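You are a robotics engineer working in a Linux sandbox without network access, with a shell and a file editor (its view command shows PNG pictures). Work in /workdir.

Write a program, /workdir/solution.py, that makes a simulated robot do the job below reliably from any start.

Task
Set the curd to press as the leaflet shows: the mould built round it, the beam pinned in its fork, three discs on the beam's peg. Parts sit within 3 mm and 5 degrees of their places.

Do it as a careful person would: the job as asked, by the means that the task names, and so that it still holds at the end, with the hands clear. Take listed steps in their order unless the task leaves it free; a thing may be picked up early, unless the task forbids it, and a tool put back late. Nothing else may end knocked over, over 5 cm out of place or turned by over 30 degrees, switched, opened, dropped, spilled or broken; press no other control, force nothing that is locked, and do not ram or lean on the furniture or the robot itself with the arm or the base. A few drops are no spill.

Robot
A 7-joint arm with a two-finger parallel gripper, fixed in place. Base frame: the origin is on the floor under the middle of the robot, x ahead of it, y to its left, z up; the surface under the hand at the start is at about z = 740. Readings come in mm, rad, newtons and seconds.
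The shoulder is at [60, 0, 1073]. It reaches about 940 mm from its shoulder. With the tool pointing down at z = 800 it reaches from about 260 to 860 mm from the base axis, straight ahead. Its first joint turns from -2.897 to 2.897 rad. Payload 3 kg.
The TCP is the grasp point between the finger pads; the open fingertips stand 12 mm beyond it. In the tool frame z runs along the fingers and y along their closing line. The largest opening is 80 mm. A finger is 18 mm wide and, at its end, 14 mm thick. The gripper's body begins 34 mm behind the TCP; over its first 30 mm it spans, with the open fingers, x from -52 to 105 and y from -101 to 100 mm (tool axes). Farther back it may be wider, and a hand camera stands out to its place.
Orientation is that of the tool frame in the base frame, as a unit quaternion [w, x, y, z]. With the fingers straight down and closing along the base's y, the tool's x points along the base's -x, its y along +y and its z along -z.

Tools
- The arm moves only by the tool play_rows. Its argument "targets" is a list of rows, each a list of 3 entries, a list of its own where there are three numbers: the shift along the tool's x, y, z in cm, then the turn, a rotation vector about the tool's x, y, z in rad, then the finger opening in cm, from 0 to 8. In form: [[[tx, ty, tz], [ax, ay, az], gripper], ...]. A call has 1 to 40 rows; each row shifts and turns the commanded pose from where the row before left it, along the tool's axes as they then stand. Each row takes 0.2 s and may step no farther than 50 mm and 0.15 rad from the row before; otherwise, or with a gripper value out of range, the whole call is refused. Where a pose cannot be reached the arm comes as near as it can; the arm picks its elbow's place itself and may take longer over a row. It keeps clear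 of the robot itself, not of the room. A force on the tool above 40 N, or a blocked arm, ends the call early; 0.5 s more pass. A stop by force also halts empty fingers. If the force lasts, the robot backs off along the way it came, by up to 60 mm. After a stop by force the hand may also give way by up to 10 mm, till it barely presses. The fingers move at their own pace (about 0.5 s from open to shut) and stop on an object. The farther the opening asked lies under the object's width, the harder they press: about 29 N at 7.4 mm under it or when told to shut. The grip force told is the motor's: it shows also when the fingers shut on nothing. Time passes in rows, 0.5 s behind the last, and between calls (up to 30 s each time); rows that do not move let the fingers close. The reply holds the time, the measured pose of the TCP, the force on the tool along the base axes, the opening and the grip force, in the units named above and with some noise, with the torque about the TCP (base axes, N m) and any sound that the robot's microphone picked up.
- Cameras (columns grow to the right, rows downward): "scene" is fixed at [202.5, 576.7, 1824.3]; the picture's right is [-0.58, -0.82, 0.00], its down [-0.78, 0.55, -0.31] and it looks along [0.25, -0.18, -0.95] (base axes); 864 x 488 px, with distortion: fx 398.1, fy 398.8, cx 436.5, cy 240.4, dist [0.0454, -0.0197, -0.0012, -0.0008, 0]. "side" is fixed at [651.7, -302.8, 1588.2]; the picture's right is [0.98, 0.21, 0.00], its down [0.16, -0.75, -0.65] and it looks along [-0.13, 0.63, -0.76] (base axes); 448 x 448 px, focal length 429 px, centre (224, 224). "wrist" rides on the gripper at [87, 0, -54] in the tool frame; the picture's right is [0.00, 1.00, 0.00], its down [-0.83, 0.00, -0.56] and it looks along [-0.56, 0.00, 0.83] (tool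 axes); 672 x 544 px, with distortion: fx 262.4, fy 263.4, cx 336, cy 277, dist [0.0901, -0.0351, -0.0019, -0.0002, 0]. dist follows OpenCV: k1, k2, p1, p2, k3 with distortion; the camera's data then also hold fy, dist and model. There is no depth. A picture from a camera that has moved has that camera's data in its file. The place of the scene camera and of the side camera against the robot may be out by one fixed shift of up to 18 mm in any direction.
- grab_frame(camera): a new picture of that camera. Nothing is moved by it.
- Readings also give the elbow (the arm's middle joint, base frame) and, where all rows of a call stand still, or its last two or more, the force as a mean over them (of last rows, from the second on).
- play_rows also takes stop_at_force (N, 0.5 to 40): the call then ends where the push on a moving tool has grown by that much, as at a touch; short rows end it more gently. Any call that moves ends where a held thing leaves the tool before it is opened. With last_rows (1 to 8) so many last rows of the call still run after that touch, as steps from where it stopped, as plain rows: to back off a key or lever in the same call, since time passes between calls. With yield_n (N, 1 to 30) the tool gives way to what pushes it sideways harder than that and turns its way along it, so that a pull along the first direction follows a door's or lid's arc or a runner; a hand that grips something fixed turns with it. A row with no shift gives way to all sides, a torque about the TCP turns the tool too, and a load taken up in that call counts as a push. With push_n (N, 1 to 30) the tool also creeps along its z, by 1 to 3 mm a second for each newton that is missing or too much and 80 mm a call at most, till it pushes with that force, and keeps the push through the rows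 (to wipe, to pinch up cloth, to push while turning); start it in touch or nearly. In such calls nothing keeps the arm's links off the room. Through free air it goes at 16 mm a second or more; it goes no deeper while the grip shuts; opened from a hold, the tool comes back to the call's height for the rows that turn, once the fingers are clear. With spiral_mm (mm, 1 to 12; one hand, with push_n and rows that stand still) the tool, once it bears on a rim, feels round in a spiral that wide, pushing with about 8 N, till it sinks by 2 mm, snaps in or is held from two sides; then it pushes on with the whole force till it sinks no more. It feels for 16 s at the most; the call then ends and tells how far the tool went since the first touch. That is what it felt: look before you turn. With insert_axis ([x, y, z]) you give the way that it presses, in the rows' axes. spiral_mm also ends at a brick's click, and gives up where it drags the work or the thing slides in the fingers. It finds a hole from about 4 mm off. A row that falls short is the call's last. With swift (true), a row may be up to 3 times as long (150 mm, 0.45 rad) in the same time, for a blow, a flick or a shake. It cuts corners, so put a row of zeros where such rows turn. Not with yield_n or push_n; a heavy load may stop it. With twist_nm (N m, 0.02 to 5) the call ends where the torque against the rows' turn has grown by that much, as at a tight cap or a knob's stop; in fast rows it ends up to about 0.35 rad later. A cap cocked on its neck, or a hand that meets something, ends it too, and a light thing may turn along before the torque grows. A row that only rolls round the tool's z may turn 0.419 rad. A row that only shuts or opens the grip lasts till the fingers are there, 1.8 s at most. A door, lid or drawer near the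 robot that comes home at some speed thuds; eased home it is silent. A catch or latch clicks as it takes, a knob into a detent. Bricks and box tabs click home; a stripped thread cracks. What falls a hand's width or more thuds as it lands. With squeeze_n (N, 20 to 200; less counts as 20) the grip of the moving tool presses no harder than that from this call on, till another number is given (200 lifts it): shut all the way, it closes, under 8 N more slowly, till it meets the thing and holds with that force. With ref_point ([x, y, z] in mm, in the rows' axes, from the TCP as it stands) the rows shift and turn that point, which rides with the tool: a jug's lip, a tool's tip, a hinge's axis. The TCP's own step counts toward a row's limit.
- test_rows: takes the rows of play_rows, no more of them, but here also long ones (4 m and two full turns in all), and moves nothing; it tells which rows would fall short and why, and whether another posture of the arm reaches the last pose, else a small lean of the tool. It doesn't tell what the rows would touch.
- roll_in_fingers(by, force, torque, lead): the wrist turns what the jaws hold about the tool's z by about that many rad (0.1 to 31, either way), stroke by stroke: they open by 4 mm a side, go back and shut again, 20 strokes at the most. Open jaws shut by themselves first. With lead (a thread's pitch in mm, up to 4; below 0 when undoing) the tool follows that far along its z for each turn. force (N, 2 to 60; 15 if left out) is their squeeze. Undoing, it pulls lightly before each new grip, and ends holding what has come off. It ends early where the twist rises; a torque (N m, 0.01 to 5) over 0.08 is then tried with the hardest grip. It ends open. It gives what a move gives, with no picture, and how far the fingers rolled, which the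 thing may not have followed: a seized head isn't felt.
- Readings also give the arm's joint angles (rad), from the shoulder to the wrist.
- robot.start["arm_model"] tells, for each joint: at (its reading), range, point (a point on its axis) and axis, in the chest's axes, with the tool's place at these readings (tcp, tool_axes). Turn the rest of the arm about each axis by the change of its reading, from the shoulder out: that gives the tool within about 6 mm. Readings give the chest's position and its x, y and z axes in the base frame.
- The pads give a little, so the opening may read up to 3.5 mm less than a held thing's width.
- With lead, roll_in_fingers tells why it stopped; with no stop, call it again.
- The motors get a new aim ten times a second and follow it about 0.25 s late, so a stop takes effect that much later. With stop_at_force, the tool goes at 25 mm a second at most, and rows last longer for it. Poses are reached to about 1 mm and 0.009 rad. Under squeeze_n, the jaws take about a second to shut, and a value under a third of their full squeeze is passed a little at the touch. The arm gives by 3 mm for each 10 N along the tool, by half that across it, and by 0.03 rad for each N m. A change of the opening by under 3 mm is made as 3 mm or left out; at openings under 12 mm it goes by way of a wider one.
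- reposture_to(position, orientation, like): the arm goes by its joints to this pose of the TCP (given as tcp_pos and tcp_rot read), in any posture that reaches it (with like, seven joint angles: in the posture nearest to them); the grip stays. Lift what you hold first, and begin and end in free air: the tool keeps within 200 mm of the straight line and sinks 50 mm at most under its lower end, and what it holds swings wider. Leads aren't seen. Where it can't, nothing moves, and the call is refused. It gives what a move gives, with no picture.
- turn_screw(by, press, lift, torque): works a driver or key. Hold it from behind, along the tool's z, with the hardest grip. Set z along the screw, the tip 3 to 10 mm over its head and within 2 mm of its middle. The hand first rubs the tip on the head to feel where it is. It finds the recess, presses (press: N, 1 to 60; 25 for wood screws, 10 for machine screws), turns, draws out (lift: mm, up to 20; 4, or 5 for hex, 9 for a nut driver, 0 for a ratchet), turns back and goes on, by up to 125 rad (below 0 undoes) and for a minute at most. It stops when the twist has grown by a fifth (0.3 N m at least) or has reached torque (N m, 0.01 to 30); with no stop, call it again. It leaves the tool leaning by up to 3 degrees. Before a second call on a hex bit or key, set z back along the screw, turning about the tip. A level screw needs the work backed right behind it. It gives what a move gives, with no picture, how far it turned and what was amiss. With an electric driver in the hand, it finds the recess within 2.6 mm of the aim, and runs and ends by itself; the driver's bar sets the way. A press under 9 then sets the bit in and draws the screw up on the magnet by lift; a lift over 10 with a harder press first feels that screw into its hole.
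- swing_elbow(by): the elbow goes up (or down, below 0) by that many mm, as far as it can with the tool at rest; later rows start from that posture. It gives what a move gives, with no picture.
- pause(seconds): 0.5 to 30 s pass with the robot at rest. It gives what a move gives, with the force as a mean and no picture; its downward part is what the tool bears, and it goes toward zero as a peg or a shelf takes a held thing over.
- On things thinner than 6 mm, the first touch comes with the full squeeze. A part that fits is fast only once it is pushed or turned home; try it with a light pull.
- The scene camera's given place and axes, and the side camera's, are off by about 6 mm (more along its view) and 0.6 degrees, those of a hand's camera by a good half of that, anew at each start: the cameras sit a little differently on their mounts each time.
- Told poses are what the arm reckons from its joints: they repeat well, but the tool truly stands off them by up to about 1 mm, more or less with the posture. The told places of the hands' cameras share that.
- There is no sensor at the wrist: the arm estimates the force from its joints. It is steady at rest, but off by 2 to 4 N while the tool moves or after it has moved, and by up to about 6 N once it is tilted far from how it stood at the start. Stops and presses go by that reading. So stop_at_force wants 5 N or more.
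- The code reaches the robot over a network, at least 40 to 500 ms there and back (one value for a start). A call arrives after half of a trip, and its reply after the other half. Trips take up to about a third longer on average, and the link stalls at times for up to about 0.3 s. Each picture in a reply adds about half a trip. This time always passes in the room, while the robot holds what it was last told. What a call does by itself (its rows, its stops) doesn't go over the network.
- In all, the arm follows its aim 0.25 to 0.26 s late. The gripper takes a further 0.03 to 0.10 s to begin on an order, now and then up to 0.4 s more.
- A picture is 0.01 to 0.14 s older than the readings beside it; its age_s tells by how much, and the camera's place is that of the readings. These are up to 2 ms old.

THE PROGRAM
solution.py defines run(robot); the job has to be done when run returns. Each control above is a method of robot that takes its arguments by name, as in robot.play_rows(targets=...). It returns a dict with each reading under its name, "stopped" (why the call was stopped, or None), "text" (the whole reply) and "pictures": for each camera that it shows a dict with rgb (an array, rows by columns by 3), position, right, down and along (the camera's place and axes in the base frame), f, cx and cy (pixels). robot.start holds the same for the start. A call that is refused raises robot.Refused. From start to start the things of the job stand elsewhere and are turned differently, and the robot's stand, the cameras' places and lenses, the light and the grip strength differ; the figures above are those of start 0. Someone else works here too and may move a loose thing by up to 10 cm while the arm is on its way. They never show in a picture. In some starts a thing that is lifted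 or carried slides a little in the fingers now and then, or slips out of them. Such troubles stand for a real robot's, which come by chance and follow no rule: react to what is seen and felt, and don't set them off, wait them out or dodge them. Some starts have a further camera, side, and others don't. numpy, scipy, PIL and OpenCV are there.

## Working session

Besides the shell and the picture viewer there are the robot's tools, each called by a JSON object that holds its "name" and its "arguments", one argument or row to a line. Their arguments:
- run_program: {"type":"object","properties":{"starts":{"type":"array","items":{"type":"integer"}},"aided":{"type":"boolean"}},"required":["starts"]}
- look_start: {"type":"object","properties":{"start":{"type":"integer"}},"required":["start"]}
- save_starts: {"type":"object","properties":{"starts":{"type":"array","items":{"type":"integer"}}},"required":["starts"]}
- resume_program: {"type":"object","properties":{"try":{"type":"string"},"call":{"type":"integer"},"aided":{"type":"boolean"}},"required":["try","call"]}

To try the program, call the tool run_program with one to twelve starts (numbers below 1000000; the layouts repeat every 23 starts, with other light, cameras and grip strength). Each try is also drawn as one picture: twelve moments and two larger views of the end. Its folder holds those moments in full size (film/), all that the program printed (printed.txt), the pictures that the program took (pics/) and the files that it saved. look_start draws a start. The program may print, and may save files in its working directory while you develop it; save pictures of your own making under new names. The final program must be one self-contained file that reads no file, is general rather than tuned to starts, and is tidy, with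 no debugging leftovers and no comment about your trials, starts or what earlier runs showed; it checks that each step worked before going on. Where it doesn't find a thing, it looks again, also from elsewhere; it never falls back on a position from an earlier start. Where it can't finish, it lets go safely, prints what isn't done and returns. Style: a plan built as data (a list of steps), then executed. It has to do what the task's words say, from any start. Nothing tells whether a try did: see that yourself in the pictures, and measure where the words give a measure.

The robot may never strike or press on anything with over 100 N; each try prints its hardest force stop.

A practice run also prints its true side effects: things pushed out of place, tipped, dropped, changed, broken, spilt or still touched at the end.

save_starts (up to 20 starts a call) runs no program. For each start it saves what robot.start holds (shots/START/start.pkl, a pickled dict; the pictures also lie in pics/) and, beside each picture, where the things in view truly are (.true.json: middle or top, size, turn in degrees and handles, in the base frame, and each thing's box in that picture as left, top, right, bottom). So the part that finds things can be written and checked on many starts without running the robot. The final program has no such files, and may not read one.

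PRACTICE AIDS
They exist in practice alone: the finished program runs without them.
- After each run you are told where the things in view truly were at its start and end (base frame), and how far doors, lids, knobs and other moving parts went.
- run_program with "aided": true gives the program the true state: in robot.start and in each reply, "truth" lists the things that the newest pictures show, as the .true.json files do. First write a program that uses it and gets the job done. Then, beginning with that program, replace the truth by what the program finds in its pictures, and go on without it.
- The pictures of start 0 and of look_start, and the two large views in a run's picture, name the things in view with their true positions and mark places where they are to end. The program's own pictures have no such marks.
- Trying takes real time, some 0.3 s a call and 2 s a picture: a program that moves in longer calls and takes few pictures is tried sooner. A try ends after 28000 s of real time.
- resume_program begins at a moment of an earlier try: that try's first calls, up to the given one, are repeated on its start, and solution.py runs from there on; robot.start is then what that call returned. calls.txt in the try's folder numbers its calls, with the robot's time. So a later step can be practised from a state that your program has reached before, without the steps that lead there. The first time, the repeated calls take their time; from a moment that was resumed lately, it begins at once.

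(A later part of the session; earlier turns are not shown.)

```bash
cd /workdir && cat src/c_*.py src/e_*.py
```

```text
# ---------------------------------------------------------------- pictures and model fits

CAMERA = frame((87, 0, -54), Rotation.from_matrix(
    [[0, -0.8267, -0.5627], [1, 0, 0], [0, -0.5627, 0.8267]]).as_matrix())
FINGER = Shape([(-9.5, 9.5, 0, 14.5, -8, 12), (-10.5, 10.5, 1, 20, -20, -8), (-11.5, 11.5, 1, 27, -35, -20)],
               spacing=4.0)
FINGER_MASK = Shape([(-10.7, 10.7, -1.5, 15.5, -10, 12.8), (-12, 12, 0, 22, -24, -6), (-13.5, 13.5, 0, 31, -40, -19)])
PALM = Shape([(-19, 19, -102, 102, -48, -34), (-24, 24, -102, 102, -70, -48), (-29, 29, -102, 102, -104, -70),
              (-40, 40, -90, 90, -150, -104), (-52, -19, -16.5, 16.5, -84, -45), (73, 110, -13, 13, -86, -48),
              (29, 73, -7, 7, -104, -68)], spacing=7.0)
PALM_MASK = Shape([(-19, 19.5, -103, 103, -100, -33)])
HALF_TURN = flat(0, 0, 0, np.pi)
EDGE_FLOOR = 0.02

# Each colour as ranges of warmth (log red over blue), greenness and log brightness, relative to the table's.
ANY = (-9, 9)
COLOURS = {
    "table": ((-0.2, 0.16), (-0.06, 0.06), ANY),
    "blue": ((-9, -0.22), ANY, ANY),
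    "wood": ((0.48, 9), (-0.15, 0.115), ANY),
    "pine": ((0.56, 9), (0.022, 0.115), ANY),
    "brown": ((0.42, 9), (-0.15, 0.02), (-9, 0.1)),
    "cloth": ((0.3, 0.62), (0.022, 0.1), (-0.75, 9)),
    "iron": ((0.15, 0.42), (-0.045, 0.03), (-9, -0.22)),
    "red": ((0.5, 9), (-9, -0.19), ANY),
    "paper": ((0.2, 0.55), (-0.04, 0.04), (-0.3, 9)),
}
COLOUR_BLUR = (0.08, 0.02, 0.15)


def hand_bodies(tool, width, palm=PALM, finger=FINGER):
    return [(palm, tool)] + [(finger, tool @ side @ flat(0, width / 2, 0)) for side in (np.eye(4), HALF_TURN)]


def table_colour(views):
    """Log colour of the table: the bluest large area of the pictures."""
    logs = np.log(np.vstack([view.rgb[::6, ::6].reshape(-1, 3) for view in views]) + 8)
    blueness = logs[:, 2] - logs[:, 0]
    return np.median(logs[np.abs(blueness - np.percentile(blueness, 90)) < 0.08], axis=0)


class View:
    """One picture with its camera. `mount` is the camera's true pose in the frame it is told to have."""

    def __init__(self, picture, width=None, mount=None, table=None):
        self.rgb = cv2.GaussianBlur(np.asarray(picture["rgb"], np.float32), (0, 0), 0.6)
        axes = np.array([picture[k] for k in ("right", "down", "along")], float).T
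        self.told = frame(picture["position"], Rotation.from_matrix(axes).as_matrix())
        self.focal = np.array([picture["f"], picture.get("fy", picture["f"])], float)
        self.middle = np.array([picture["cx"], picture["cy"]], float) - 0.5
        self.dist = np.array(picture.get("dist", np.zeros(5)), float)
        self.size = np.array(self.rgb.shape[1::-1])
        self.width, self.tool = width, self.told @ inv(CAMERA)
        self.hand = [] if width is None else hand_bodies(self.tool, width, PALM_MASK, FINGER_MASK)
        self.table, self.maps = table, {}
        self.set_mount(np.eye(4) if mount is None else mount)

    def set_mount(self, mount):
        self.pose = self.told @ mount
        self.eye = self.pose[:3, 3]

    def correct(self, skew):
        """Move the camera and the hand from where they were told to be to where they are."""
        self.pose, self.tool = skew @ self.pose, skew @ self.tool
        self.eye, self.hand = self.pose[:3, 3], [(shape, skew @ T) for shape, T in self.hand]

    def project(self, P):
        """Pixels of points; points behind or far beside the camera land far outside the picture."""
        local = (P - self.eye) @ self.pose[:3, :3]
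        xy = local[..., :2] / np.maximum(local[..., 2:], 1e-3)
        x, y = xy[..., 0], xy[..., 1]
        r2 = np.minimum(x * x + y * y, 3.0)
        k1, k2, p1, p2, k3 = self.dist
        gain = 1 + r2 * (k1 + r2 * (k2 + r2 * k3))
        x, y = np.clip(x, -9, 9), np.clip(y, -9, 9)
        bent = np.stack([x * gain + 2 * p1 * x * y + p2 * (r2 + 2 * x * x),
                         y * gain + 2 * p2 * x * y + p1 * (r2 + 2 * y * y)], -1)
        return bent * self.focal + self.middle

    def rays(self, pixels):
        norm = (np.asarray(pixels, float).reshape(-1, 1, 2) - self.middle) / self.focal
        xy = cv2.undistortPoints(norm, np.eye(3), self.dist).reshape(-1, 2)
        return np.c_[xy, np.ones(len(xy))] @ self.pose[:3, :3].T

    def inside(self, pixels, margin=4):
        return ((pixels > margin) & (pixels < self.size - 1 - margin)).all(-1)

    def sample(self, pixels, image=None):
        """Interpolated values at an array of pixels."""
        image = self.rgb if image is None else image
        count = pixels[..., 0].size
        grid = np.zeros((-(-max(count, 1) // 1024) * 1024, 2), np.float32)
        grid[:count] = pixels.reshape(-1, 2)
        values = cv2.remap(image, grid.reshape(-1, 1024, 2), None, cv2.INTER_LINEAR, borderMode=cv2.BORDER_REPLICATE)
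        return values.reshape(len(grid), -1)[:count].reshape(pixels.shape[:-1] + image.shape[2:])

    def colour(self, name):
        """How well each pixel has the named colour, from 0 to 1."""
        if name not in self.maps:
            red, green, blue = cv2.split(np.log(cv2.GaussianBlur(self.rgb, (0, 0), 0.8) + 8) - np.float32(self.table))
            fit = np.ones_like(red)
            features = (red - blue, green - (red + blue) / 2, (red + green + blue) / 3)
            for value, (low, high), blur in zip(features, COLOURS[name], COLOUR_BLUR):
                fit *= np.clip(np.minimum(value - low, high - value) / blur + 0.5, 0, 1)
            self.maps[name] = fit
        return self.maps[name]

    def cover(self, bodies):
        """For each pixel, the height at which it shows one of the bodies or the hand; 0 where it shows none."""
        grid = np.mgrid[1:self.size[0]:3, 1:self.size[1]:3].T
        rays, length = self.rays(grid), np.full(grid[..., 0].size, np.inf)
        for shape, T in list(bodies) + self.hand:
            length = np.minimum(length, shape.hit(apply(inv(T), self.eye), rays @ T[:3, :3], -1.5))
        heights = np.where(np.isfinite(length), self.eye[2] + np.minimum(length, 1e4) * rays[:, 2], 0)
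        return cv2.resize(np.float32(heights).reshape(grid.shape[:2]), tuple(self.size), interpolation=cv2.INTER_NEAREST)

    def sees(self, P, bodies):
        """Which points lie in the picture with none of the bodies, nor the hand, before them."""
        free = self.inside(self.project(P))
        for shape, T in list(bodies) + self.hand:
            ahead = np.flatnonzero(free)
            back = inv(T)
            free[ahead] = shape.hit(apply(back, self.eye), (P[ahead] - self.eye) @ T[:3, :3], 0.25) > 1
        return free

    def normals(self, P, tangents):
        """Pixels of edge points and the unit normals of the edges there."""
        pixels = self.project(P)
        along = unit(self.project(P + 0.1 * tangents) - pixels)
        return pixels, np.stack([-along[..., 1], along[..., 0]], -1)

    def contrast(self, pixels, normals, line, reach):
        """Edge strength across each point at half-pixel steps, pooled with its neighbours on the line."""
        steps = np.arange(-2 * reach - 2, 2 * reach + 3) / 2
        across = pixels[:, None] + steps[:, None] * normals[:, None]
        along = (normals[:, ::-1] * (1, -1))[:, None]
        profile = sum(self.sample(across + k * along) for k in (-1.2, 0, 1.2)) / 3
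        slope = profile[:, 2:] - profile[:, :-2]
        pooled, count = slope.copy(), np.ones(len(slope))
        joined = np.flatnonzero((line[1:] == line[:-1]) & (np.linalg.norm(np.diff(pixels, axis=0), axis=1) < 16))
        for a, b in ((joined, joined + 1), (joined + 1, joined)):
            pooled[a] += slope[b]
            count[a] += 1
        level = profile.mean((1, 2)) + 40
        return steps[1:-1], np.linalg.norm(pooled, axis=2) / (count * level)[:, None]

    def find_edges(self, pixels, normals, line, reach):
        """Offset (px) to the most likely picture edge along each normal, and a weight for it."""
        steps, strength = self.contrast(pixels, normals, line, reach)
        left, mid, right = strength[:, :-2], strength[:, 1:-1], strength[:, 2:]
        trust = np.clip(mid / EDGE_FLOOR - 1, 0, None)
        trust = np.where((mid >= left) & (mid > right), trust / (trust + 2), 0)
        best = (trust * np.exp(-0.5 * (steps[1:-1] / (0.6 * reach)) ** 2)).argmax(1)
        a, b, c, trust = (values[np.arange(len(best)), best] for values in (left, mid, right, trust))
        return steps[1:-1][best] + np.clip(0.25 * (a - c) / np.minimum(a - 2 * b + c, -1e-9), -0.25, 0.25), trust


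class Still(View):
    """The newest of some views with only the edges that stand still in all: those of the hand and of what it holds."""

    def __init__(self, views):
        vars(self).update(vars(views[-1]), views=views)

    def contrast(self, *where):
        steps, strengths = zip(*(view.contrast(*where) for view in self.views))
        return steps[0], np.min(strengths, 0)


ON_TABLE = (20, 20, 0.3, 0.002, 0.002, 0.3)
EDGE_WEIGHT = 0.2  # Neighbouring edge points err together, so each counts for less.


def visible_edges(view, shape, pose, others):
    """The shape's edge points (in its own frame) that the view shows, with tangents, lines and weights."""
    P, tangents, line, convex = shape.edges(apply(inv(pose), view.eye))
    world = apply(pose, P)
    seen = view.sees(world, [(shape, pose), *others])
    across = 1 - (unit(world - view.eye) * (tangents @ pose[:3, :3].T)).sum(1) ** 2
    seen &= across > 0.06
    return P[seen], tangents[seen], line[seen], np.where(convex, 1.0, 0.25)[seen] * np.minimum(1.5 * across[seen], 1)


def edge_terms(view, pose, edges, reach):
    """Places of the edge points, their misfits (px), weights, and the misfits' change per mm of shift."""
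    P, tangents, line, weight = edges
    P = apply(pose, P)
    pixels, normals = view.normals(P, tangents @ pose[:3, :3].T)
    misfit, trust = view.find_edges(pixels, normals, line, reach)
    slope = ((view.project(P[:, None] + 0.05 * np.eye(3)) - pixels[:, None]) * normals[:, None]).sum(2) / 0.05
    return P, misfit, EDGE_WEIGHT * weight * trust / (1 + (misfit / (0.45 * reach)) ** 2) ** 2, slope


def refine(shape, start, views, others, spread=ON_TABLE, reaches=(6, 4, 3, 2, 2), axes=None, prior=None):
    """Fit a shape's edges to the pictures. `spread` is how far the pose may be from the prior, along `axes`."""
    turn = np.kron(np.eye(2), np.eye(3) if axes is None else axes[:3, :3])
    stiffness = turn @ np.diag(1 / np.square(spread)) @ turn.T
    pose, prior, edges = start, start if prior is None else prior, []
    for i, reach in enumerate(reaches):
        if i in (0, len(reaches) - 2):
            edges = [visible_edges(view, shape, pose, others) for view in views]
        H, g = stiffness.copy(), -stiffness @ offset(pose, prior)
        for view, seen in zip(views, edges):
            if len(seen[0]) > 3:
                P, misfit, weight, slope = edge_terms(view, pose, seen, reach)
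                J = np.c_[slope, np.cross(P - pose[:3, 3], slope)]
                H += J.T @ (J * weight[:, None])
                g += J.T @ (weight * misfit)
        pose = nudged(pose, np.linalg.solve(H, g))
    return pose


def support(shape, pose, views, others, slack=1.0, upright=1.0):
    """The share of the shape's visible edges that the pictures confirm, and how many points were visible.
    Edges that run up the picture count `upright` times as much as those across it."""
    found = total = 0.0
    for view in views:
        P, tangents, line, weight = visible_edges(view, shape, pose, others)
        if len(P) > 3:
            pixels, normals = view.normals(apply(pose, P), tangents @ pose[:3, :3].T)
            misfit, trust = view.find_edges(pixels, normals, line, int(slack) + 1)
            weight = weight * (upright + (1 - upright) * np.abs(normals[:, 1]))
            found += (weight * np.minimum(2 * trust, 1) * (np.abs(misfit) < slack)).sum()
            total += weight.sum()
    return found / max(total, 1), total


def colour_share(kind, pose, views, others):
    """The share of a thing's visible surface that has its colour, and how many points were visible."""
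    shares = []
    for view in views:
        eye, rays = apply(inv(pose), view.eye), kind.core - apply(inv(pose), view.eye)
        surface = apply(pose, eye + rays * np.minimum(kind.patch.hit(eye, rays), 1)[:, None])
        surface = surface[view.sees(surface, [(kind.shape, pose), *others])]
        shares.extend(view.sample(view.project(surface), view.colour(kind.colour)))
    return (np.mean(shares) if shares else 0.0), len(shares)


def calibrate(shape, pose, views, others, mount):
    """Fit a fixed shape's pose together with the way the hand camera sits on its mount."""
    stiffness = np.diag(1 / np.square((20, 20, 0.15, 0.001, 0.001, 0.3, 3, 3, 3, 0.01, 0.01, 0.01)))
    prior = flat(*pose[:2, 3], TABLE_Z, yaw_of(pose))
    for reach in (8, 7, 6, 5, 4, 3, 3, 2, 2, 2):
        H, g = stiffness.copy(), -stiffness @ np.r_[offset(pose, prior), offset(mount, np.eye(4))]
        for view in views:
            view.set_mount(mount)
            seen = visible_edges(view, shape, pose, others)
            if len(seen[0]) > 3:
                P, misfit, weight, slope = edge_terms(view, pose, seen, reach)
                local = slope @ view.pose[:3, :3]
                J = np.c_[slope, np.cross(P - pose[:3, 3], slope), -local, -np.cross(apply(inv(view.pose), P), local)]
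                H += J.T @ (J * weight[:, None])
                g += J.T @ (weight * misfit)
        step = np.linalg.solve(H, g)
        pose, mount = nudged(pose, step[:6]), mount @ frame(step[6:9], step[9:])
    for view in views:
        view.set_mount(mount)
    return pose, mount


# ---------------------------------------------------------------- the arm

DOWN = frame(rot=np.diag([-1.0, 1, -1]))
MAX_ROWS = 40


class Trouble(Exception):
    """Something did not go as planned; the text says what."""


class Linkage:
    """The arm's geometry: which poses it reaches with ease, and where its links are then."""

    def __init__(self, start):
        model = start["arm_model"]
        chest = frame(start["chest position"], np.array(start["chest axes"], float).T)
        self.rest, self.range = np.array(model["at"]), np.array(model["range"])
        self.points, self.axes = apply(chest, model["point"]), unit(model["axis"]) @ chest[:3, :3].T
        self.tool = chest @ frame(model["tcp"], Rotation.from_matrix(np.array(model["tool_axes"]).T).as_matrix())
        self.shoulder = self.points[1]

    def polar(self, point):
        """Radius and bearing of a point about the first joint."""
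        x, y = (point - self.shoulder)[:2]
        return np.hypot(x, y), np.arctan2(y, x)

    def split(self, tool):
        """Radius, bearing, height, heading and lean of a tool pose. The heading is the one the wrist can take."""
        radius, bearing = self.polar(tool[:3, 3])
        middle = bearing - self.range[6].mean()
        heading = middle + wrap(yaw_of(tool @ DOWN) - middle)
        return np.r_[radius, bearing, tool[2, 3], heading, rotvec(flat(0, 0, 0, -heading) @ tool @ DOWN)]

    def join(self, values):
        radius, bearing, z, heading = values[:4]
        x, y = self.shoulder[:2] + radius * np.array([np.cos(bearing), np.sin(bearing)])
        return flat(x, y, z, heading) @ frame(rot=values[4:]) @ DOWN

    def forward(self, angles):
        """A point on each joint's axis, the axes, and the tool's pose."""
        T, points, axes = np.eye(4), [], []
        for point, axis, turn in zip(self.points, self.axes, angles - self.rest):
            points.append(apply(T, point))
            axes.append(T[:3, :3] @ axis)
            R = cv2.Rodrigues(axis * turn)[0]
            T = T @ frame(point - R @ point, R)
        return np.array(points), np.array(axes), T @ self.tool

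    def may_reach(self, tool):
        """A quick test that rules out poses which are plainly too far."""
        wrist = apply(tool, (0, 0, -207)) - self.shoulder
        ahead = abs(wrist @ tool[:3, 2])
        return np.hypot(ahead, np.sqrt(wrist @ wrist - ahead ** 2) - 88) < 718

    def posture(self, tool):
        """Joint angles with the elbow up that reach the pose, or None."""
        _, bearing, _, heading = self.split(tool)[:4]
        angles = np.array([bearing, 0.4, 0, 1.7, 0, 1.1, bearing - heading])
        moving = np.arange(7) != 2
        for _ in range(14):
            points, axes, now = self.forward(angles)
            miss = np.r_[(tool - now)[:3, 3] / 300, cv2.Rodrigues(tool[:3, :3] @ now[:3, :3].T)[0].ravel()]
            if np.abs(miss).max() < 0.003:
                return angles
            J = np.c_[np.cross(axes, now[:3, 3] - points) / 300, axes].T * moving
            step = J.T @ np.linalg.solve(J @ J.T + 1e-3 * np.eye(6), miss)
            angles = np.clip(angles + step / max(1, np.abs(step).max() / 0.7), *self.range.T)
        return None

    def strain(self, angles):
        """0 for an easy posture, growing to 1 at a joint's limit or with the arm stretched out."""
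        room = np.minimum(angles - self.range[:, 0], self.range[:, 1] - angles).min()
        stretch = np.linalg.norm(self.forward(angles)[0][5] - self.shoulder)
        return max(0, 1 - room / 0.4, (stretch - 660) / 55, (270 - stretch) / 85)

    def links(self, angles):
        """Centres and radii of balls that cover the wrist and the forearm."""
        points, axes, tool = self.forward(angles)
        wrist, forearm, side = points[5], axes[4], axes[5]
        balls = [(apply(tool, (0, 0, -z)), 49) for z in (140, 175, 210, 245)]
        balls.append(((wrist + balls[2][0]) / 2, 52))
        balls += [(wrist - back * forearm + out * side, radius) for back, out, radius in (
            (0, 0, 53), (0, 45, 55), (0, 85, 52), (55, 85, 47), (105, 75, 48), (160, 50, 56), (215, 15, 62),
            (270, 0, 62), (330, 0, 66))]
        return np.array([ball[0] for ball in balls]), np.array([ball[1] for ball in balls])

    def swing(self, a, b, pace=35.0):
        """Poses from a to b, in an arc about the first joint, about `pace` mm apart."""
        a, b = self.split(a), self.split(b)
        d = np.abs(b - a)
        length = np.linalg.norm([d[0], d[1] * max(a[0], b[0]), d[2]])
        count = int(max(length / pace, (d[3] + np.linalg.norm(d[4:])) * 300 / pace)) + 1
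        return [self.join(a + (b - a) * (i + 1) / count) for i in range(count)]


def straight(a, b, pace):
    """Poses on the line from a to b, at most `pace` mm apart."""
    step = offset(b, a)
    count = int(max(np.linalg.norm(step[:3]) / pace, np.linalg.norm(step[3:]) / min(0.1, pace / 100))) + 1
    return [nudged(a, step * (i + 1) / count) for i in range(count)]


def distance(a, b):
    return np.linalg.norm((a - b)[:3, 3])


class Arm:
    """Moves the tool. `tool` is its measured pose, `aim` the pose that the arm is holding it toward."""

    def __init__(self, robot):
        self.robot, self.linkage = robot, Linkage(robot.start)
        self.opening, self.held_width = min(robot.start["grip_width"], 80.0), 0.0
        self.read(robot.start)
        self.aim = self.tool

    def read(self, reply):
        w, x, y, z = reply["tcp_rot"]
        self.tool = frame(reply["tcp_pos"], Rotation.from_quat([x, y, z, w]).as_matrix())
        self.width, self.stopped, self.elbow = reply["grip_width"], reply["stopped"], np.array(reply["elbow"])

    def reckon(self, path, in_touch):
        """The aim after a call. Small misses are mostly friction, so only a part of them is believed."""
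        if self.stopped and (not in_touch or "measured" in self.stopped):
            return self.tool
        if self.stopped:
            fine = [T for a, b in zip(path, path[1:]) for T in straight(a, b, 0.1)]
            return min(fine, key=lambda T: distance(T, self.tool))
        miss = offset(self.tool, path[-1])
        shares = 0.3 + 0.3 * np.linalg.norm(miss[:3]), 0.2 + 40 * np.linalg.norm(miss[3:])
        return path[-1] if in_touch else nudged(path[-1], miss * np.minimum(np.repeat(shares, 3), 1))

    def play(self, poses, **options):
        """Go through the poses; tells why the arm stopped early, if it did."""
        for i in range(0, len(poses), MAX_ROWS):
            path = [self.aim] + poses[i:i + MAX_ROWS]
            steps = [inv(a) @ b for a, b in zip(path, path[1:])]
            rows = [[(step[:3, 3] / 10).tolist(), rotvec(step).tolist(), self.opening / 10] for step in steps]
            self.read(self.robot.play_rows(targets=rows, **options))
            self.aim = self.reckon(path, "stop_at_force" in options)
            if self.width < self.held_width - 3.5:
                raise Trouble("it slipped out of the fingers")
            if self.stopped:
                break
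        return self.stopped

    def follow(self, poses):
        """Go through free air."""
        if self.play(poses + poses[-1:]):
            raise Trouble(f"the arm stopped on its way ({self.stopped})")

    def move(self, target, pace=20.0, within=1.0):
        """Go straight to a pose through free air, and close in on it."""
        for _ in range(4):
            self.follow(straight(self.aim, target, pace))
            if distance(self.tool, target) < within and np.linalg.norm(offset(self.tool, target)[3:]) < 0.011 * within:
                return
        if distance(self.tool, target) > 2 * within + 2:
            raise Trouble("the arm does not reach its aim")

    def feel(self, target, near, pace=1.0, force=6.0):
        """Go toward a pose until something is in the way; tells whether the tool came within `near` of it."""
        return not self.play(straight(self.aim, target, pace), stop_at_force=force) or distance(self.tool, target) < near

    def grip(self, opening, **options):
        self.opening, self.held_width = float(np.clip(opening, 0, 80)), 0.0
        self.play([self.aim] * 3, **options)

    def raise_elbow(self):
        """The elbow drifts sideways by itself; bring it back to where the plans expect it."""
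        angles = self.linkage.posture(self.tool)
        if angles is not None and np.linalg.norm(self.linkage.forward(angles)[0][3] - self.elbow) > 35:
            self.read(self.robot.swing_elbow(by=200))
            self.aim = self.tool
```

```bash
cd /workdir && cat src/d_*.py src/g_*.py
```

```text
# ---------------------------------------------------------------- finding things

CELL = 2.5
ANYHOW = (8, 8, 8, 0.2, 0.2, 0.2)
BOXY = (DRAIN, SHORT, LONG, LID, BEAM)


class Search:
    """Looks for things in a set of views, inside a rectangle (x0, y0, x1, y1) of the table."""

    def __init__(self, views, area, known):
        self.views, self.known = views, []
        self.grid = np.stack(np.meshgrid(np.arange(area[0], area[2], CELL), np.arange(area[1], area[3], CELL)), -1)
        self.covers = [view.cover([]) for view in views]
        for body in known:
            self.add(body)

    def add(self, body):
        """Take a thing as known, so that its pixels count for nothing else."""
        self.known.append(body)
        self.covers = [np.maximum(cover, view.cover([body])) for view, cover in zip(self.views, self.covers)]

    def plan_view(self, colour, heights, level=TABLE_Z):
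        """Map of the columns that show the colour at all of the heights, but not on a known thing above `level`."""
        total, count = np.zeros(self.grid.shape[:2], np.float32), np.full(self.grid.shape[:2], 0.05, np.float32)
        coarse = np.float32(self.grid[::4, ::4])
        place = np.float32(np.stack(np.meshgrid(*[np.arange(n) / 4 for n in self.grid.shape[1::-1]]), -1))
        for view, cover in zip(self.views, self.covers):
            fit, free, bare = 1.0, 1.0, np.float32(cover < level + 3)
            for z in heights:
                pixels = np.float32(view.project(np.dstack([coarse, np.full(coarse.shape[:2], z)])))
                pixels = cv2.remap(pixels, place, None, cv2.INTER_LINEAR, borderMode=cv2.BORDER_REPLICATE)
                fit = np.minimum(fit, cv2.remap(view.colour(colour), pixels, None, cv2.INTER_LINEAR))
                free = np.minimum(free, cv2.remap(bare, pixels, None, cv2.INTER_LINEAR))
            total += fit * free
            count += free
        return total / count

    def peaks(self, plan, weigh, radius, turns, number):
        """Best (score, x, y, yaw) of a template on the map; `weigh` gives it for points in its own frame."""
        half = int(radius / CELL) + 1
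        cells = np.stack(np.meshgrid(*[np.arange(-half, half + 1) * CELL] * 2), -1)
        scores = np.array([cv2.filter2D(plan, -1, np.float32(weigh(cells @ flat(0, 0, 0, yaw)[:2, :2])),
                                        borderType=cv2.BORDER_CONSTANT) for yaw in turns])
        best, found = scores.max(0), []
        for _ in range(number):
            row, col = np.unravel_index(best.argmax(), best.shape)
            if best[row, col] < 0.25:
                break
            around = np.s_[max(row - 3, 0):row + 4, max(col - 3, 0):col + 4]
            local = scores[(slice(None),) + around].reshape(len(turns), -1)
            found.append([(top, *self.grid[around].reshape(-1, 2)[cell], yaw)
                          for top, cell, yaw in zip(local.max(1), local.argmax(1), turns)
                          if top > best[row, col] - 0.06])
            best[np.linalg.norm(self.grid - self.grid[row, col], axis=2) < 0.6 * radius] = 0
        return found

    def guesses(self, kind, lie, level, number):
        """For each likely place, the poses in which the kind, lying as `lie` on `level`, fits the colours."""
        corners = apply(lie, kind.patch.points)
        middle = (corners.min(0) + corners.max(0))[:2] / 2
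        radius = np.linalg.norm(corners[:, :2] - middle, axis=1).max() + 14
        steps = np.arange(-radius, radius, 1.5)
        cells = np.stack(np.meshgrid(steps, steps), -1).reshape(-1, 2) + middle
        heights = np.linspace(corners[:, 2].min() + 1, corners[:, 2].max() - 1, 24 if radius > 100 else 10)
        slices = np.array([kind.patch.depth(apply(inv(lie), np.c_[cells, np.full(len(cells), z)]), solid=True) < 0
                           for z in heights])
        wide = slices.sum(1) > 0.6 * slices.sum(1).max()
        print_ = np.uint8(slices[wide].any(0)).reshape(len(steps), -1)
        away = cv2.distanceTransform(1 - print_, cv2.DIST_L2, 3) * 1.5

        def weigh(P):
            gap = cv2.remap(away, np.float32((P + radius) / 1.5), None, cv2.INTER_LINEAR, borderValue=99)
            inner, halo = gap < 0.5, (gap > 3) & (gap < 11)
            return inner / inner.sum() - 0.8 * halo / halo.sum()

        upright = abs(lie[2, 2]) > 0.99
        span = 2 * np.pi / (kind.symmetry if upright else 1)
        turns = [0.0] if kind.round and upright else np.linspace(0, span, int(span / min(8 / radius, 0.2)), False)
        plan = self.plan_view(kind.colour, level + heights[wide][[0, -1]], level)
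        return [[flat(x, y, level, yaw) @ shifted(lie, (*-middle, 0)) for _, x, y, yaw in place]
                for place in self.peaks(plan, weigh, radius, turns, number)]

    def best_views(self, shape, pose, number=3):
        """The views that show the most of a thing, and from near."""
        P = apply(pose, shape.points[::len(shape.points) // 40 + 1])
        worth = [view.sees(P, self.known).mean() / np.linalg.norm(view.eye - P.mean(0)) for view in self.views]
        return [self.views[i] for i in np.argsort(worth)[::-1][:number]]

    def confirm(self, kind, poses, spread=ON_TABLE, contents=()):
        """Refine the most promising of the poses: (score from 0 to 1, pose). `contents` lie in the thing."""
        members = [(kind, UPRIGHT), *contents]
        shape = Group([(member.shape, T) for member, T in members], UPRIGHT) if contents else kind.shape
        views = self.best_views(kind.shape, poses[0])
        if len(poses) > 4:
            poses = sorted(poses, key=lambda T: -support(shape, T, views[:2], self.known, 2.5)[0])[:4]
        found = []
        for pose in poses:
            pose = refine(shape, pose, views, self.known, spread)
            around = self.known + [(shape, pose)] * bool(contents)
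            found.append((np.mean([evidence(member, pose @ T, views, around) for member, T in members]), pose))
        return max(found, key=lambda pair: pair[0])

    def candidates(self, kind, lies=(UPRIGHT,), level=TABLE_Z, number=3, contents=()):
        """All (score, pose) worth a look, the best first."""
        places = [poses for lie in lies for poses in self.guesses(kind, lie, level, number)]
        if contents:
            places = [poses + [T @ HALF_TURN for T in poses] for poses in places]
        return sorted((self.confirm(kind, poses, contents=contents) for poses in places), key=lambda pair: -pair[0])

    def polish(self, kind, pose):
        return best_fit(kind, beside(pose, 6), self.best_views(kind.shape, pose), self.known)

    def levels(self):
        """The heights of the table and of the known surfaces that fill the most of the search area."""
        points = np.c_[self.grid[::2, ::2].reshape(-1, 2), np.full(self.grid[::2, ::2, 0].size, TABLE_Z)]
        eye, tops = points.mean(0) + 5000 * UP, np.full(len(points), TABLE_Z)
        for shape, T in self.known:
            length = shape.hit(apply(inv(T), eye), (points - eye) @ T[:3, :3])
            tops = np.maximum(tops, eye[2] - 5000 * length)
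        heights, counts = np.unique(tops[tops > TABLE_Z + 4].round(), return_counts=True)
        return [TABLE_Z, *heights[counts > 40][np.argsort(-counts[counts > 40])[:4]]]

    def fallen(self, kind, point):
        """(score, pose) of a part that may have come to lie anyhow round a point, also on other things."""
        poses = [pose for level in self.levels() for _, pose in self.candidates(kind, LIES[kind], level, 2)]
        if kind in BOXY and point is not None:
            poses += askew(kind.shape, *stray_edges(self.views, kind.colour, self.known, point, 90 + kind.shape.radius))

        def rated(pose):
            inside = -min(lowest(kind.shape, pose) - TABLE_Z, *(gap(kind.shape, pose, *body, 0) for body in self.known))
            return evidence(kind, pose, self.views, self.known) - 0.1 * max(inside - 1.5, 0), pose

        fits = [rated(pose) for pose in poses]
        loose = [rated(refine(kind.shape, pose, self.views, self.known, ANYHOW)) for pose in poses]
        for _, pose in sorted(loose, key=lambda fit: -fit[0])[:3]:
            loose += [rated(refine(kind.shape, pose @ frame(step), self.views, self.known, ANYHOW, (5, 4, 3, 3, 2, 2)))
                      for step in np.vstack([np.eye(3), -np.eye(3)]) * 5]
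        return max(fits + [(score - 0.04, pose) for score, pose in loose], key=lambda fit: fit[0], default=(0, None))

    def table_rim(self):
        """The outline of the table top."""
        bare = cv2.erode(np.uint8(self.plan_view("table", [TABLE_Z]) > 0.7), np.ones((3, 3), np.uint8))
        _, labels, stats, _ = cv2.connectedComponentsWithStats(bare)
        largest = labels == 1 + stats[1:, cv2.CC_STAT_AREA].argmax()
        return cv2.convexHull(np.float32(self.grid[largest]))[:, 0]

    def leaflet(self):
        """The leaflet by its lower edge: table before a straight line and at its ends, but none behind it."""
        def weigh(P):
            x, y = np.abs(P[..., 0]), P[..., 1]
            inner, front = (x < 205) & (y > 4) & (y < 22), (x < 205) & (y < -6) & (y > -24)
            ends = (x > 220) & (x < 250) & (y > 0) & (y < 22)
            return 0.4 * front / front.sum() + 0.6 * ends / ends.sum() - inner / inner.sum()

        plan = self.plan_view("table", [TABLE_Z + 3])
        places = self.peaks(plan, weigh, 252, np.linspace(0, 2 * np.pi, 120, False), 3)
        found = [self.confirm(LEAFLET, [flat(x, y, TABLE_Z, yaw) @ LEAFLET_LEAN for _, x, y, yaw in place],
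                              (30, 30, 3, 0.02, 0.02, 0.3)) for place in places]
        return sorted(found, key=lambda pair: -pair[0])


def evidence(kind, pose, views, others):
    """From 0 to 1: how well edges and colour in the views agree with the thing lying at this pose."""
    edges, count = support(kind.shape, pose, views, others, {CURD: 2.0, LEAFLET: 2.5}.get(kind, 1.0))
    return edges * colour_share(kind, pose, views, others)[0] * min(count / 20, 1)


def beside(pose, step):
    """The pose, and the poses round it in its own plane."""
    steps = ((0, 0), (1, 0), (-1, 0), (0, 1), (0, -1), (1, 1), (-1, 1), (1, -1), (-1, -1))
    return [pose @ flat(dx * step, dy * step, 0) for dx, dy in steps]


def best_fit(kind, starts, views, others, spread=ON_TABLE, axes=None, prior=None):
    """(evidence, pose) of the best fit from the starting poses, which are tried until one is plainly right."""
    best = (-1.0, starts[0])
    for start in starts:
        fit = refine(kind.shape, start, views, others, spread, axes=axes, prior=prior)
        score = evidence(kind, fit, views, others)
        if score > best[0] + 0.02:
            best = (score, fit)
        if best[0] > 0.85:
            break
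    return best




def edge_planes(view):
    """For each pixel, how far off the nearest edge is, and the normal of the plane through that edge and the eye."""
    image = cv2.GaussianBlur(np.log(view.rgb + 40), (0, 0), 0.7)
    dx, dy = (cv2.Sobel(image, -1, *order) * 500 for order in ((1, 0), (0, 1)))
    edges = cv2.Canny(np.int16(dx), np.int16(dy), 50, 110, L2gradient=True) > 0
    xx, xy, yy = (cv2.GaussianBlur((a * b).sum(2), (0, 0), 1.2)[edges] for a, b in ((dx, dx), (dx, dy), (dy, dy)))
    angle, pixels = np.arctan2(2 * xy, xx - yy) / 2, np.argwhere(edges)[:, ::-1]
    normals = unit(np.cross(view.rays(pixels), view.rays(pixels + np.c_[-np.sin(angle), np.cos(angle)])))
    off, nearest = cv2.distanceTransformWithLabels(np.uint8(~edges), cv2.DIST_L2, 5, labelType=cv2.DIST_LABEL_PIXEL)
    return off, normals[nearest - 1]


def stray_edges(views, colour, known, centre, reach):
    """Points and directions of a colour's edges in space that several views agree on and nothing known explains."""
    planes, found = [edge_planes(view) for view in views], []
    tops = [apply(T, shape.bounds)[:, 2].max() for shape, T in known if shape.depth(apply(inv(T), [centre]))[0] < 60]
    heights = np.arange(TABLE_Z - 3, max(tops + [TABLE_Z + 20]) + 70, 1.5)
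    for view, (off, _) in zip(views, planes):
        wanted = cv2.dilate(np.uint8(view.colour(colour) > 0.5), np.ones((5, 5), np.uint8))
        for shape, T in known:
            P, tangents = visible_edges(view, shape, T, known)[:2]
            ends = view.project(apply(T, P[:, None] + np.array([[-2], [2]]) * tangents[:, None]))
            cv2.polylines(wanted, list(np.int32(ends + 0.5)), False, 0, 2)
        rays = view.rays(np.argwhere((off == 0) & (wanted > 0))[::2, ::-1])
        P = view.eye + rays[:, None] * ((heights - view.eye[2]) / np.minimum(rays[:, 2:], -0.1))[..., None]
        P = P[(np.linalg.norm((P - centre)[..., :2], axis=2) < reach).any(1)]
        votes, spread = np.zeros(P.shape[:2]), np.zeros(P.shape + (3,), np.float32)
        for other, (off, normals) in zip(views, planes):
            pixels = other.project(P)
            weight = np.clip(1.4 - other.sample(pixels, off), 0, 1) * other.inside(pixels)
            hit = weight > 0
            normal = normals[tuple(np.int32(pixels[hit] + 0.5).T[::-1])]
            votes += weight
            spread[hit] += weight[hit, None, None] * normal[:, None] * normal[..., None]
        likely = votes > 2.2
        votes[likely] -= 60 * np.linalg.eigvalsh(spread[likely])[:, 0]
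        best = np.arange(len(P)), np.where(likely, votes, 0).argmax(1)
        values, vectors = np.linalg.eigh(spread[best])
        found.append(np.c_[P[best], vectors[..., 0]][(votes[best] > 2.2) & (values[:, 1] > 0.06)])
    found = np.vstack(found)
    found = found[np.unique(np.int32(found[:, :3] / 2.5), axis=0, return_index=True)[1]]
    clear = np.min([found[:, 2] - TABLE_Z] + [shape.depth(apply(inv(T), found[:, :3])) for shape, T in known], 0)
    found = found[(clear > 2) & (np.linalg.norm((found[:, :3] - centre)[:, :2], axis=1) < reach)]
    return found[:, :3], found[:, 3:]


def snap(shape, pose, points, directions):
    """Pull a shape's edges onto edges in space: (number of points that then lie on them, pose)."""
    tree = cKDTree(shape.points)
    for reach in (10, 8, 6, 5, 4, 3, 3, 2.5):
        local, along = apply(inv(pose), points), directions @ pose[:3, :3]
        apart, index = tree.query(local, 12)
        apart += 100 * (np.abs((shape.tangents[index] * along[:, None]).sum(2)) < 0.93)
        close = apart.min(1) < reach
        index = index[np.arange(len(index)), apart.argmin(1)][close]
        P, tangents = shape.points[index], shape.tangents[index]
        across = np.eye(3) - tangents[:, None] * tangents[..., None]
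        J = np.concatenate([across, np.cross((P - shape.centre)[:, None], across)], 2).reshape(-1, 6)
        miss = (across @ (local[close] - P)[..., None]).ravel()
        step = np.linalg.solve(J.T @ J + np.diag([0.3] * 3 + [100] * 3), J.T @ miss)
        pose = pose @ frame(shape.centre + step[:3], step[3:]) @ frame(-shape.centre)
    return len(set(index)), pose


def askew(shape, points, directions, number=12):
    """Poses, turned any way, in which a shape's edges run along the most of the edges in space."""
    P, tangents, peaks = shape.points[shape.convex], shape.tangents[shape.convex], []
    P, tangents = P[::len(P) // 150 + 1], tangents[::len(P) // 150 + 1]
    for R in Rotation.random(5000, random_state=0).as_matrix() if len(points) > 10 else ():
        seen, own = np.nonzero(np.abs(directions @ R @ tangents.T) > 0.96)
        if len(seen):
            places = points[seen] - (P[own] - shape.centre) @ R.T
            _, first, count = np.unique(np.int32(places / 7) @ (1, 1000, 1000000), return_index=True, return_counts=True)
            peaks.append((count.max(), frame(places[first[count.argmax()]] - R @ shape.centre, R)))
    fits = [snap(shape, pose, points, directions) for _, pose in sorted(peaks, key=lambda peak: -peak[0])[:150]]
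    poses = []
    for _, pose in sorted(fits, key=lambda fit: -fit[0]):
        if all(np.abs(apply(pose, shape.bounds) - apply(T, shape.bounds)).max() > 3 for T in poses):
            poses.append(pose)
    return poses[:number]
# ---------------------------------------------------------------- what is where

KIT = ((BEAM, 1), (DRAIN, 1), (RACK, 1), (REST, 1), (LID, 1), (CURD, 1), (BEAKER, 1), (DISC, 3), (PEG, 1))
FOUND = {CURD: 0.6, BEAKER: 0.3, DISC: 0.55, BEAM: 0.52}
ROUND_ABOUT = (2.9, 2.0, 1.0, 0, -0.7, -1.4)
ANCHOR = (1.0, 1.0, 0.7, 0.003, 0.003, 0.003)


def found(kind, score):
    return score > FOUND.get(kind, 0.42)


def camera_over(point, heading, tilt, away):
    """The tool pose from which the camera looks at a point, tilted from straight down toward `heading`."""
    camera = flat(*point, heading) @ frame(rot=-tilt * Y) @ DOWN @ flat(0, 0, -away, np.pi / 2)
    return camera @ inv(CAMERA)


def without(bodies, *some):
    return [body for body in bodies if body not in some]


def built_from(kind, bodies):
    """The built thing of a kind, and all that was built after it."""
    built = [body for body in bodies if body.built]
    return built[[body.kind for body in built].index(kind):]


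class Room:
    """The things on the table as the hand camera has shown them, and the arm's way among them."""

    def __init__(self, robot):
        self.robot, self.arm = robot, Arm(robot)
        self.planner = Planner(self.arm.linkage)
        self.bodies, self.lost, self.mount, self.table, self.rim = [], [], np.eye(4), None, None
        self.held, self.in_hand, self.skew = None, np.eye(4), np.eye(4)

    def others(self, *bodies):
        return without(self.bodies, *bodies)

    def setting(self):
        """What the planner has to mind on a way: the opening, the things around and the load."""
        return self.arm.opening, self.others(self.held), self.held and (self.held.shape, self.in_hand)

    def travel(self, target):
        self.arm.follow(self.planner.route(self.arm.aim, target, *self.setting()))
        self.arm.raise_elbow()
        if distance(self.arm.tool, target) > 3:
            self.arm.move(target, within=3.0)

    def look(self):
        picture = self.robot.grab_frame(camera="wrist")["pictures"]["wrist"]
        view = View(picture, self.arm.width, self.mount, self.table)
        self.skew = np.eye(4)
        if self.held:
            self.held.pose = view.tool @ self.in_hand
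        return view

    def anchor(self, view, base):
        """Correct a view by all that is built, and then by the base kind and what is built on that."""
        for kind in dict.fromkeys((PRESS, base)):
            parts = built_from(kind, self.bodies)
            pose = parts[0].pose
            skew = pose @ inv(refine(Group(parts, pose), pose, [view], self.others(*parts), ANCHOR, (4, 3, 2, 2)))
            view.correct(skew)
            self.skew = skew @ self.skew
        if self.held:
            self.held.pose = view.tool @ self.in_hand
        return view

    def look_at(self, point, turns, away, tilts=(0.45, 0.2, 0.7, 0.0, -0.25, 0.9)):
        """Pictures of a point from as many sides as there are turns (rad), where the arm can get there."""
        bearing, views = self.arm.linkage.polar(point)[1], []
        for turn in turns:
            poses = (camera_over(point, bearing + turn, tilt, away + more) for more in (0, 40, 80, 140) for tilt in tilts)
            pose = next((T for T in poses if self.planner.free(T, self.arm.opening, self.bodies)
                         and not roofed(hand_bodies(T, 80), self.bodies)), None)
            if pose is not None:
                self.travel(pose)
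                views.append(self.look())
        return views

    def table_bearings(self):
        """The first and last bearing under which the fixed camera shows table within reach."""
        view = View(self.robot.start["pictures"]["scene"])
        view.table = table_colour([view])
        bearings = np.radians(np.arange(-150, 151, 2))
        pixels = view.project(np.array([[self.arm.linkage.join(np.r_[r, bearing, TABLE_Z, 0, 0, 0, 0])[:3, 3]
                                         for r in range(250, 860, 20)] for bearing in bearings]))
        shown = bearings[((view.sample(pixels, view.colour("table")) > 0.5) & view.inside(pixels)).sum(1) > 2]
        return (shown[0], shown[-1]) if len(shown) > 20 else (bearings[30], bearings[-30])

    def sweep(self, stops):
        """Pictures of the whole table from high above it: out along it, and back with the camera turned."""
        first, last = self.table_bearings()
        bearings = np.linspace(first + 0.2, last - 0.2, stops)
        if self.arm.linkage.polar(self.arm.tool[:3, 3])[1] > bearings.mean():
            bearings = bearings[::-1]
        views = []
        for radius, turn, tilt, order in ((645, 0, 0.3, 1), (620, np.pi / 2, 0, -1)):
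            for bearing in bearings[::order]:
                point = self.arm.linkage.join(np.r_[radius, bearing, TABLE_Z, 0, 0, 0, 0])[:3, 3]
                self.travel(camera_over(point, bearing + turn, tilt, 400 / np.cos(tilt)))
                views.append(self.look())
        return views

    def search(self, views, centre=None, reach=0):
        eyes = np.array([view.eye[:2] for view in views])
        low, high = (eyes.min(0) - 450, eyes.max(0) + 450) if centre is None else (centre - reach, centre + reach)
        return Search(views, (*low[:2], *high[:2]), self.bodies)

    def survey(self):
        """Find the press, learn from it how the camera sits on the hand, and find the rest."""
        self.arm.grip(80)
        self.bodies, self.lost, views = [], [], []
        for stops in (5, 8):
            views += self.sweep(stops)
            self.table = table_colour(views)
            for view in views:
                view.table = self.table
            for _, pose in self.search(views).candidates(PRESS, number=2):
                pose, self.mount = calibrate(PRESS.shape, pose, views, [], np.eye(4))
                if evidence(PRESS, pose, views, []) > 0.6:
                    self.bodies.append(Body(PRESS, pose, built=True))
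                    return self.take_stock(views)
        raise Trouble("the press is not to be seen")

    def take_stock(self, views):
        press = self.bodies[0]
        self.bodies += [Body(LEAFLET, pose) for score, pose in self.search(views).leaflet()[:1] if score > 0.55]
        views += self.look_at(apply(press.pose, (-40, -20, PLINTH_Z)), (2.9, 1.5, 0, -1.3), 270)
        search = self.search(views)
        for kind, count in KIT:
            missing = count - self.gather(search, kind, count, CONTENTS.get(kind, ()))
            self.lost += [(kind, None, CONTENTS.get(kind, ()))] * missing
        self.rim = search.table_rim()
        press.pose, self.mount = calibrate(PRESS.shape, press.pose, views, self.others(press), self.mount)
        self.find_lost()
        return True

    def gather(self, search, kind, count, contents):
        """Add up to `count` upright things of a kind, with what they hold, to the known ones; tells how many."""
        fits, taken = search.candidates(kind, (UPRIGHT,), TABLE_Z, count + 2, contents), 0
        if not contents:
            fits = sorted((search.polish(kind, pose) for score, pose in fits if score > 0.25), key=lambda fit: -fit[0])
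        for score, pose in fits:
            apart = all(distance(pose, body.pose) > 15 for body in self.bodies if body.kind is kind)
            if taken < count and apart and found(kind, score):
                taken += 1
                holder = Body(kind, pose)
                for body in [holder] + [Body(member, pose @ T, holder=holder) for member, T in contents]:
                    self.bodies.append(body)
                    search.add(body)
        return taken

    def lose(self, body):
        """Note that a thing, with what it holds, is no longer where it was."""
        inside = [other for other in self.bodies if other.holder is body]
        self.bodies = self.others(body, *inside)
        self.lost.append((body.kind, body.middle, [(other.kind, inv(body.pose) @ other.pose) for other in inside]))

    def find_lost(self):
        self.lost = [entry for entry in self.lost if not self.find(*entry)]

    def find(self, kind, near, contents):
        """Look for a thing round the place where it was, and then all over the table; tells whether it is found."""
        best = (0.0, None)
        for close in (False,) if near is None else (True, False):
            if close:
                views = self.look_at(np.r_[near[:2], TABLE_Z + 20], ROUND_ABOUT, 300, (0.5, 0.3, 0.7, 0.1, -0.25))
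                search = self.search(views, near, 150 + kind.shape.radius)
            else:
                search = self.search(self.sweep(7))
            if kind in CONTENTS:
                if self.gather(search, kind, 1, contents):
                    return True
                continue
            best = max(best, search.fallen(kind, near if close else None), key=lambda fit: fit[0])
            if best[0] > 0.68:
                break
        if found(kind, best[0]):
            self.bodies.append(Body(kind, best[1]))
        return found(kind, best[0])

    def on_table(self, point, margin):
        return cv2.pointPolygonTest(self.rim, (float(point[0]), float(point[1])), True) > margin

    def free_spots(self, radius, bodies, near):
        """The three handiest places on the table where a thing of that radius leaves room for the hand."""
        low, high = self.rim.min(0), self.rim.max(0)
        spots = np.array([(x, y, TABLE_Z) for x in np.arange(low[0], high[0], 15) for y in np.arange(low[1], high[1], 15)
                          if self.on_table((x, y), radius + 10)])
        spare = np.min([shape.depth(apply(inv(T), spots + height * UP), solid=True) - radius - 0.4 * height
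                        for shape, T in bodies for height in (5, 50, 190)], 0)
        reach = np.array([self.arm.linkage.polar(spot)[0] for spot in spots])
        worth = np.minimum(spare, 50) - 0.25 * np.maximum(np.abs(reach - 550) - 70, 0)
        worth -= 0.02 * np.linalg.norm(spots - near, axis=1)
        worth[spare < 8] = -np.inf
        chosen = []
        while len(chosen) < 3 and np.isfinite(worth).any():
            chosen.append(spots[worth.argmax()])
            worth[np.linalg.norm(spots - chosen[-1], axis=1) < 70] = -np.inf
        return chosen
```

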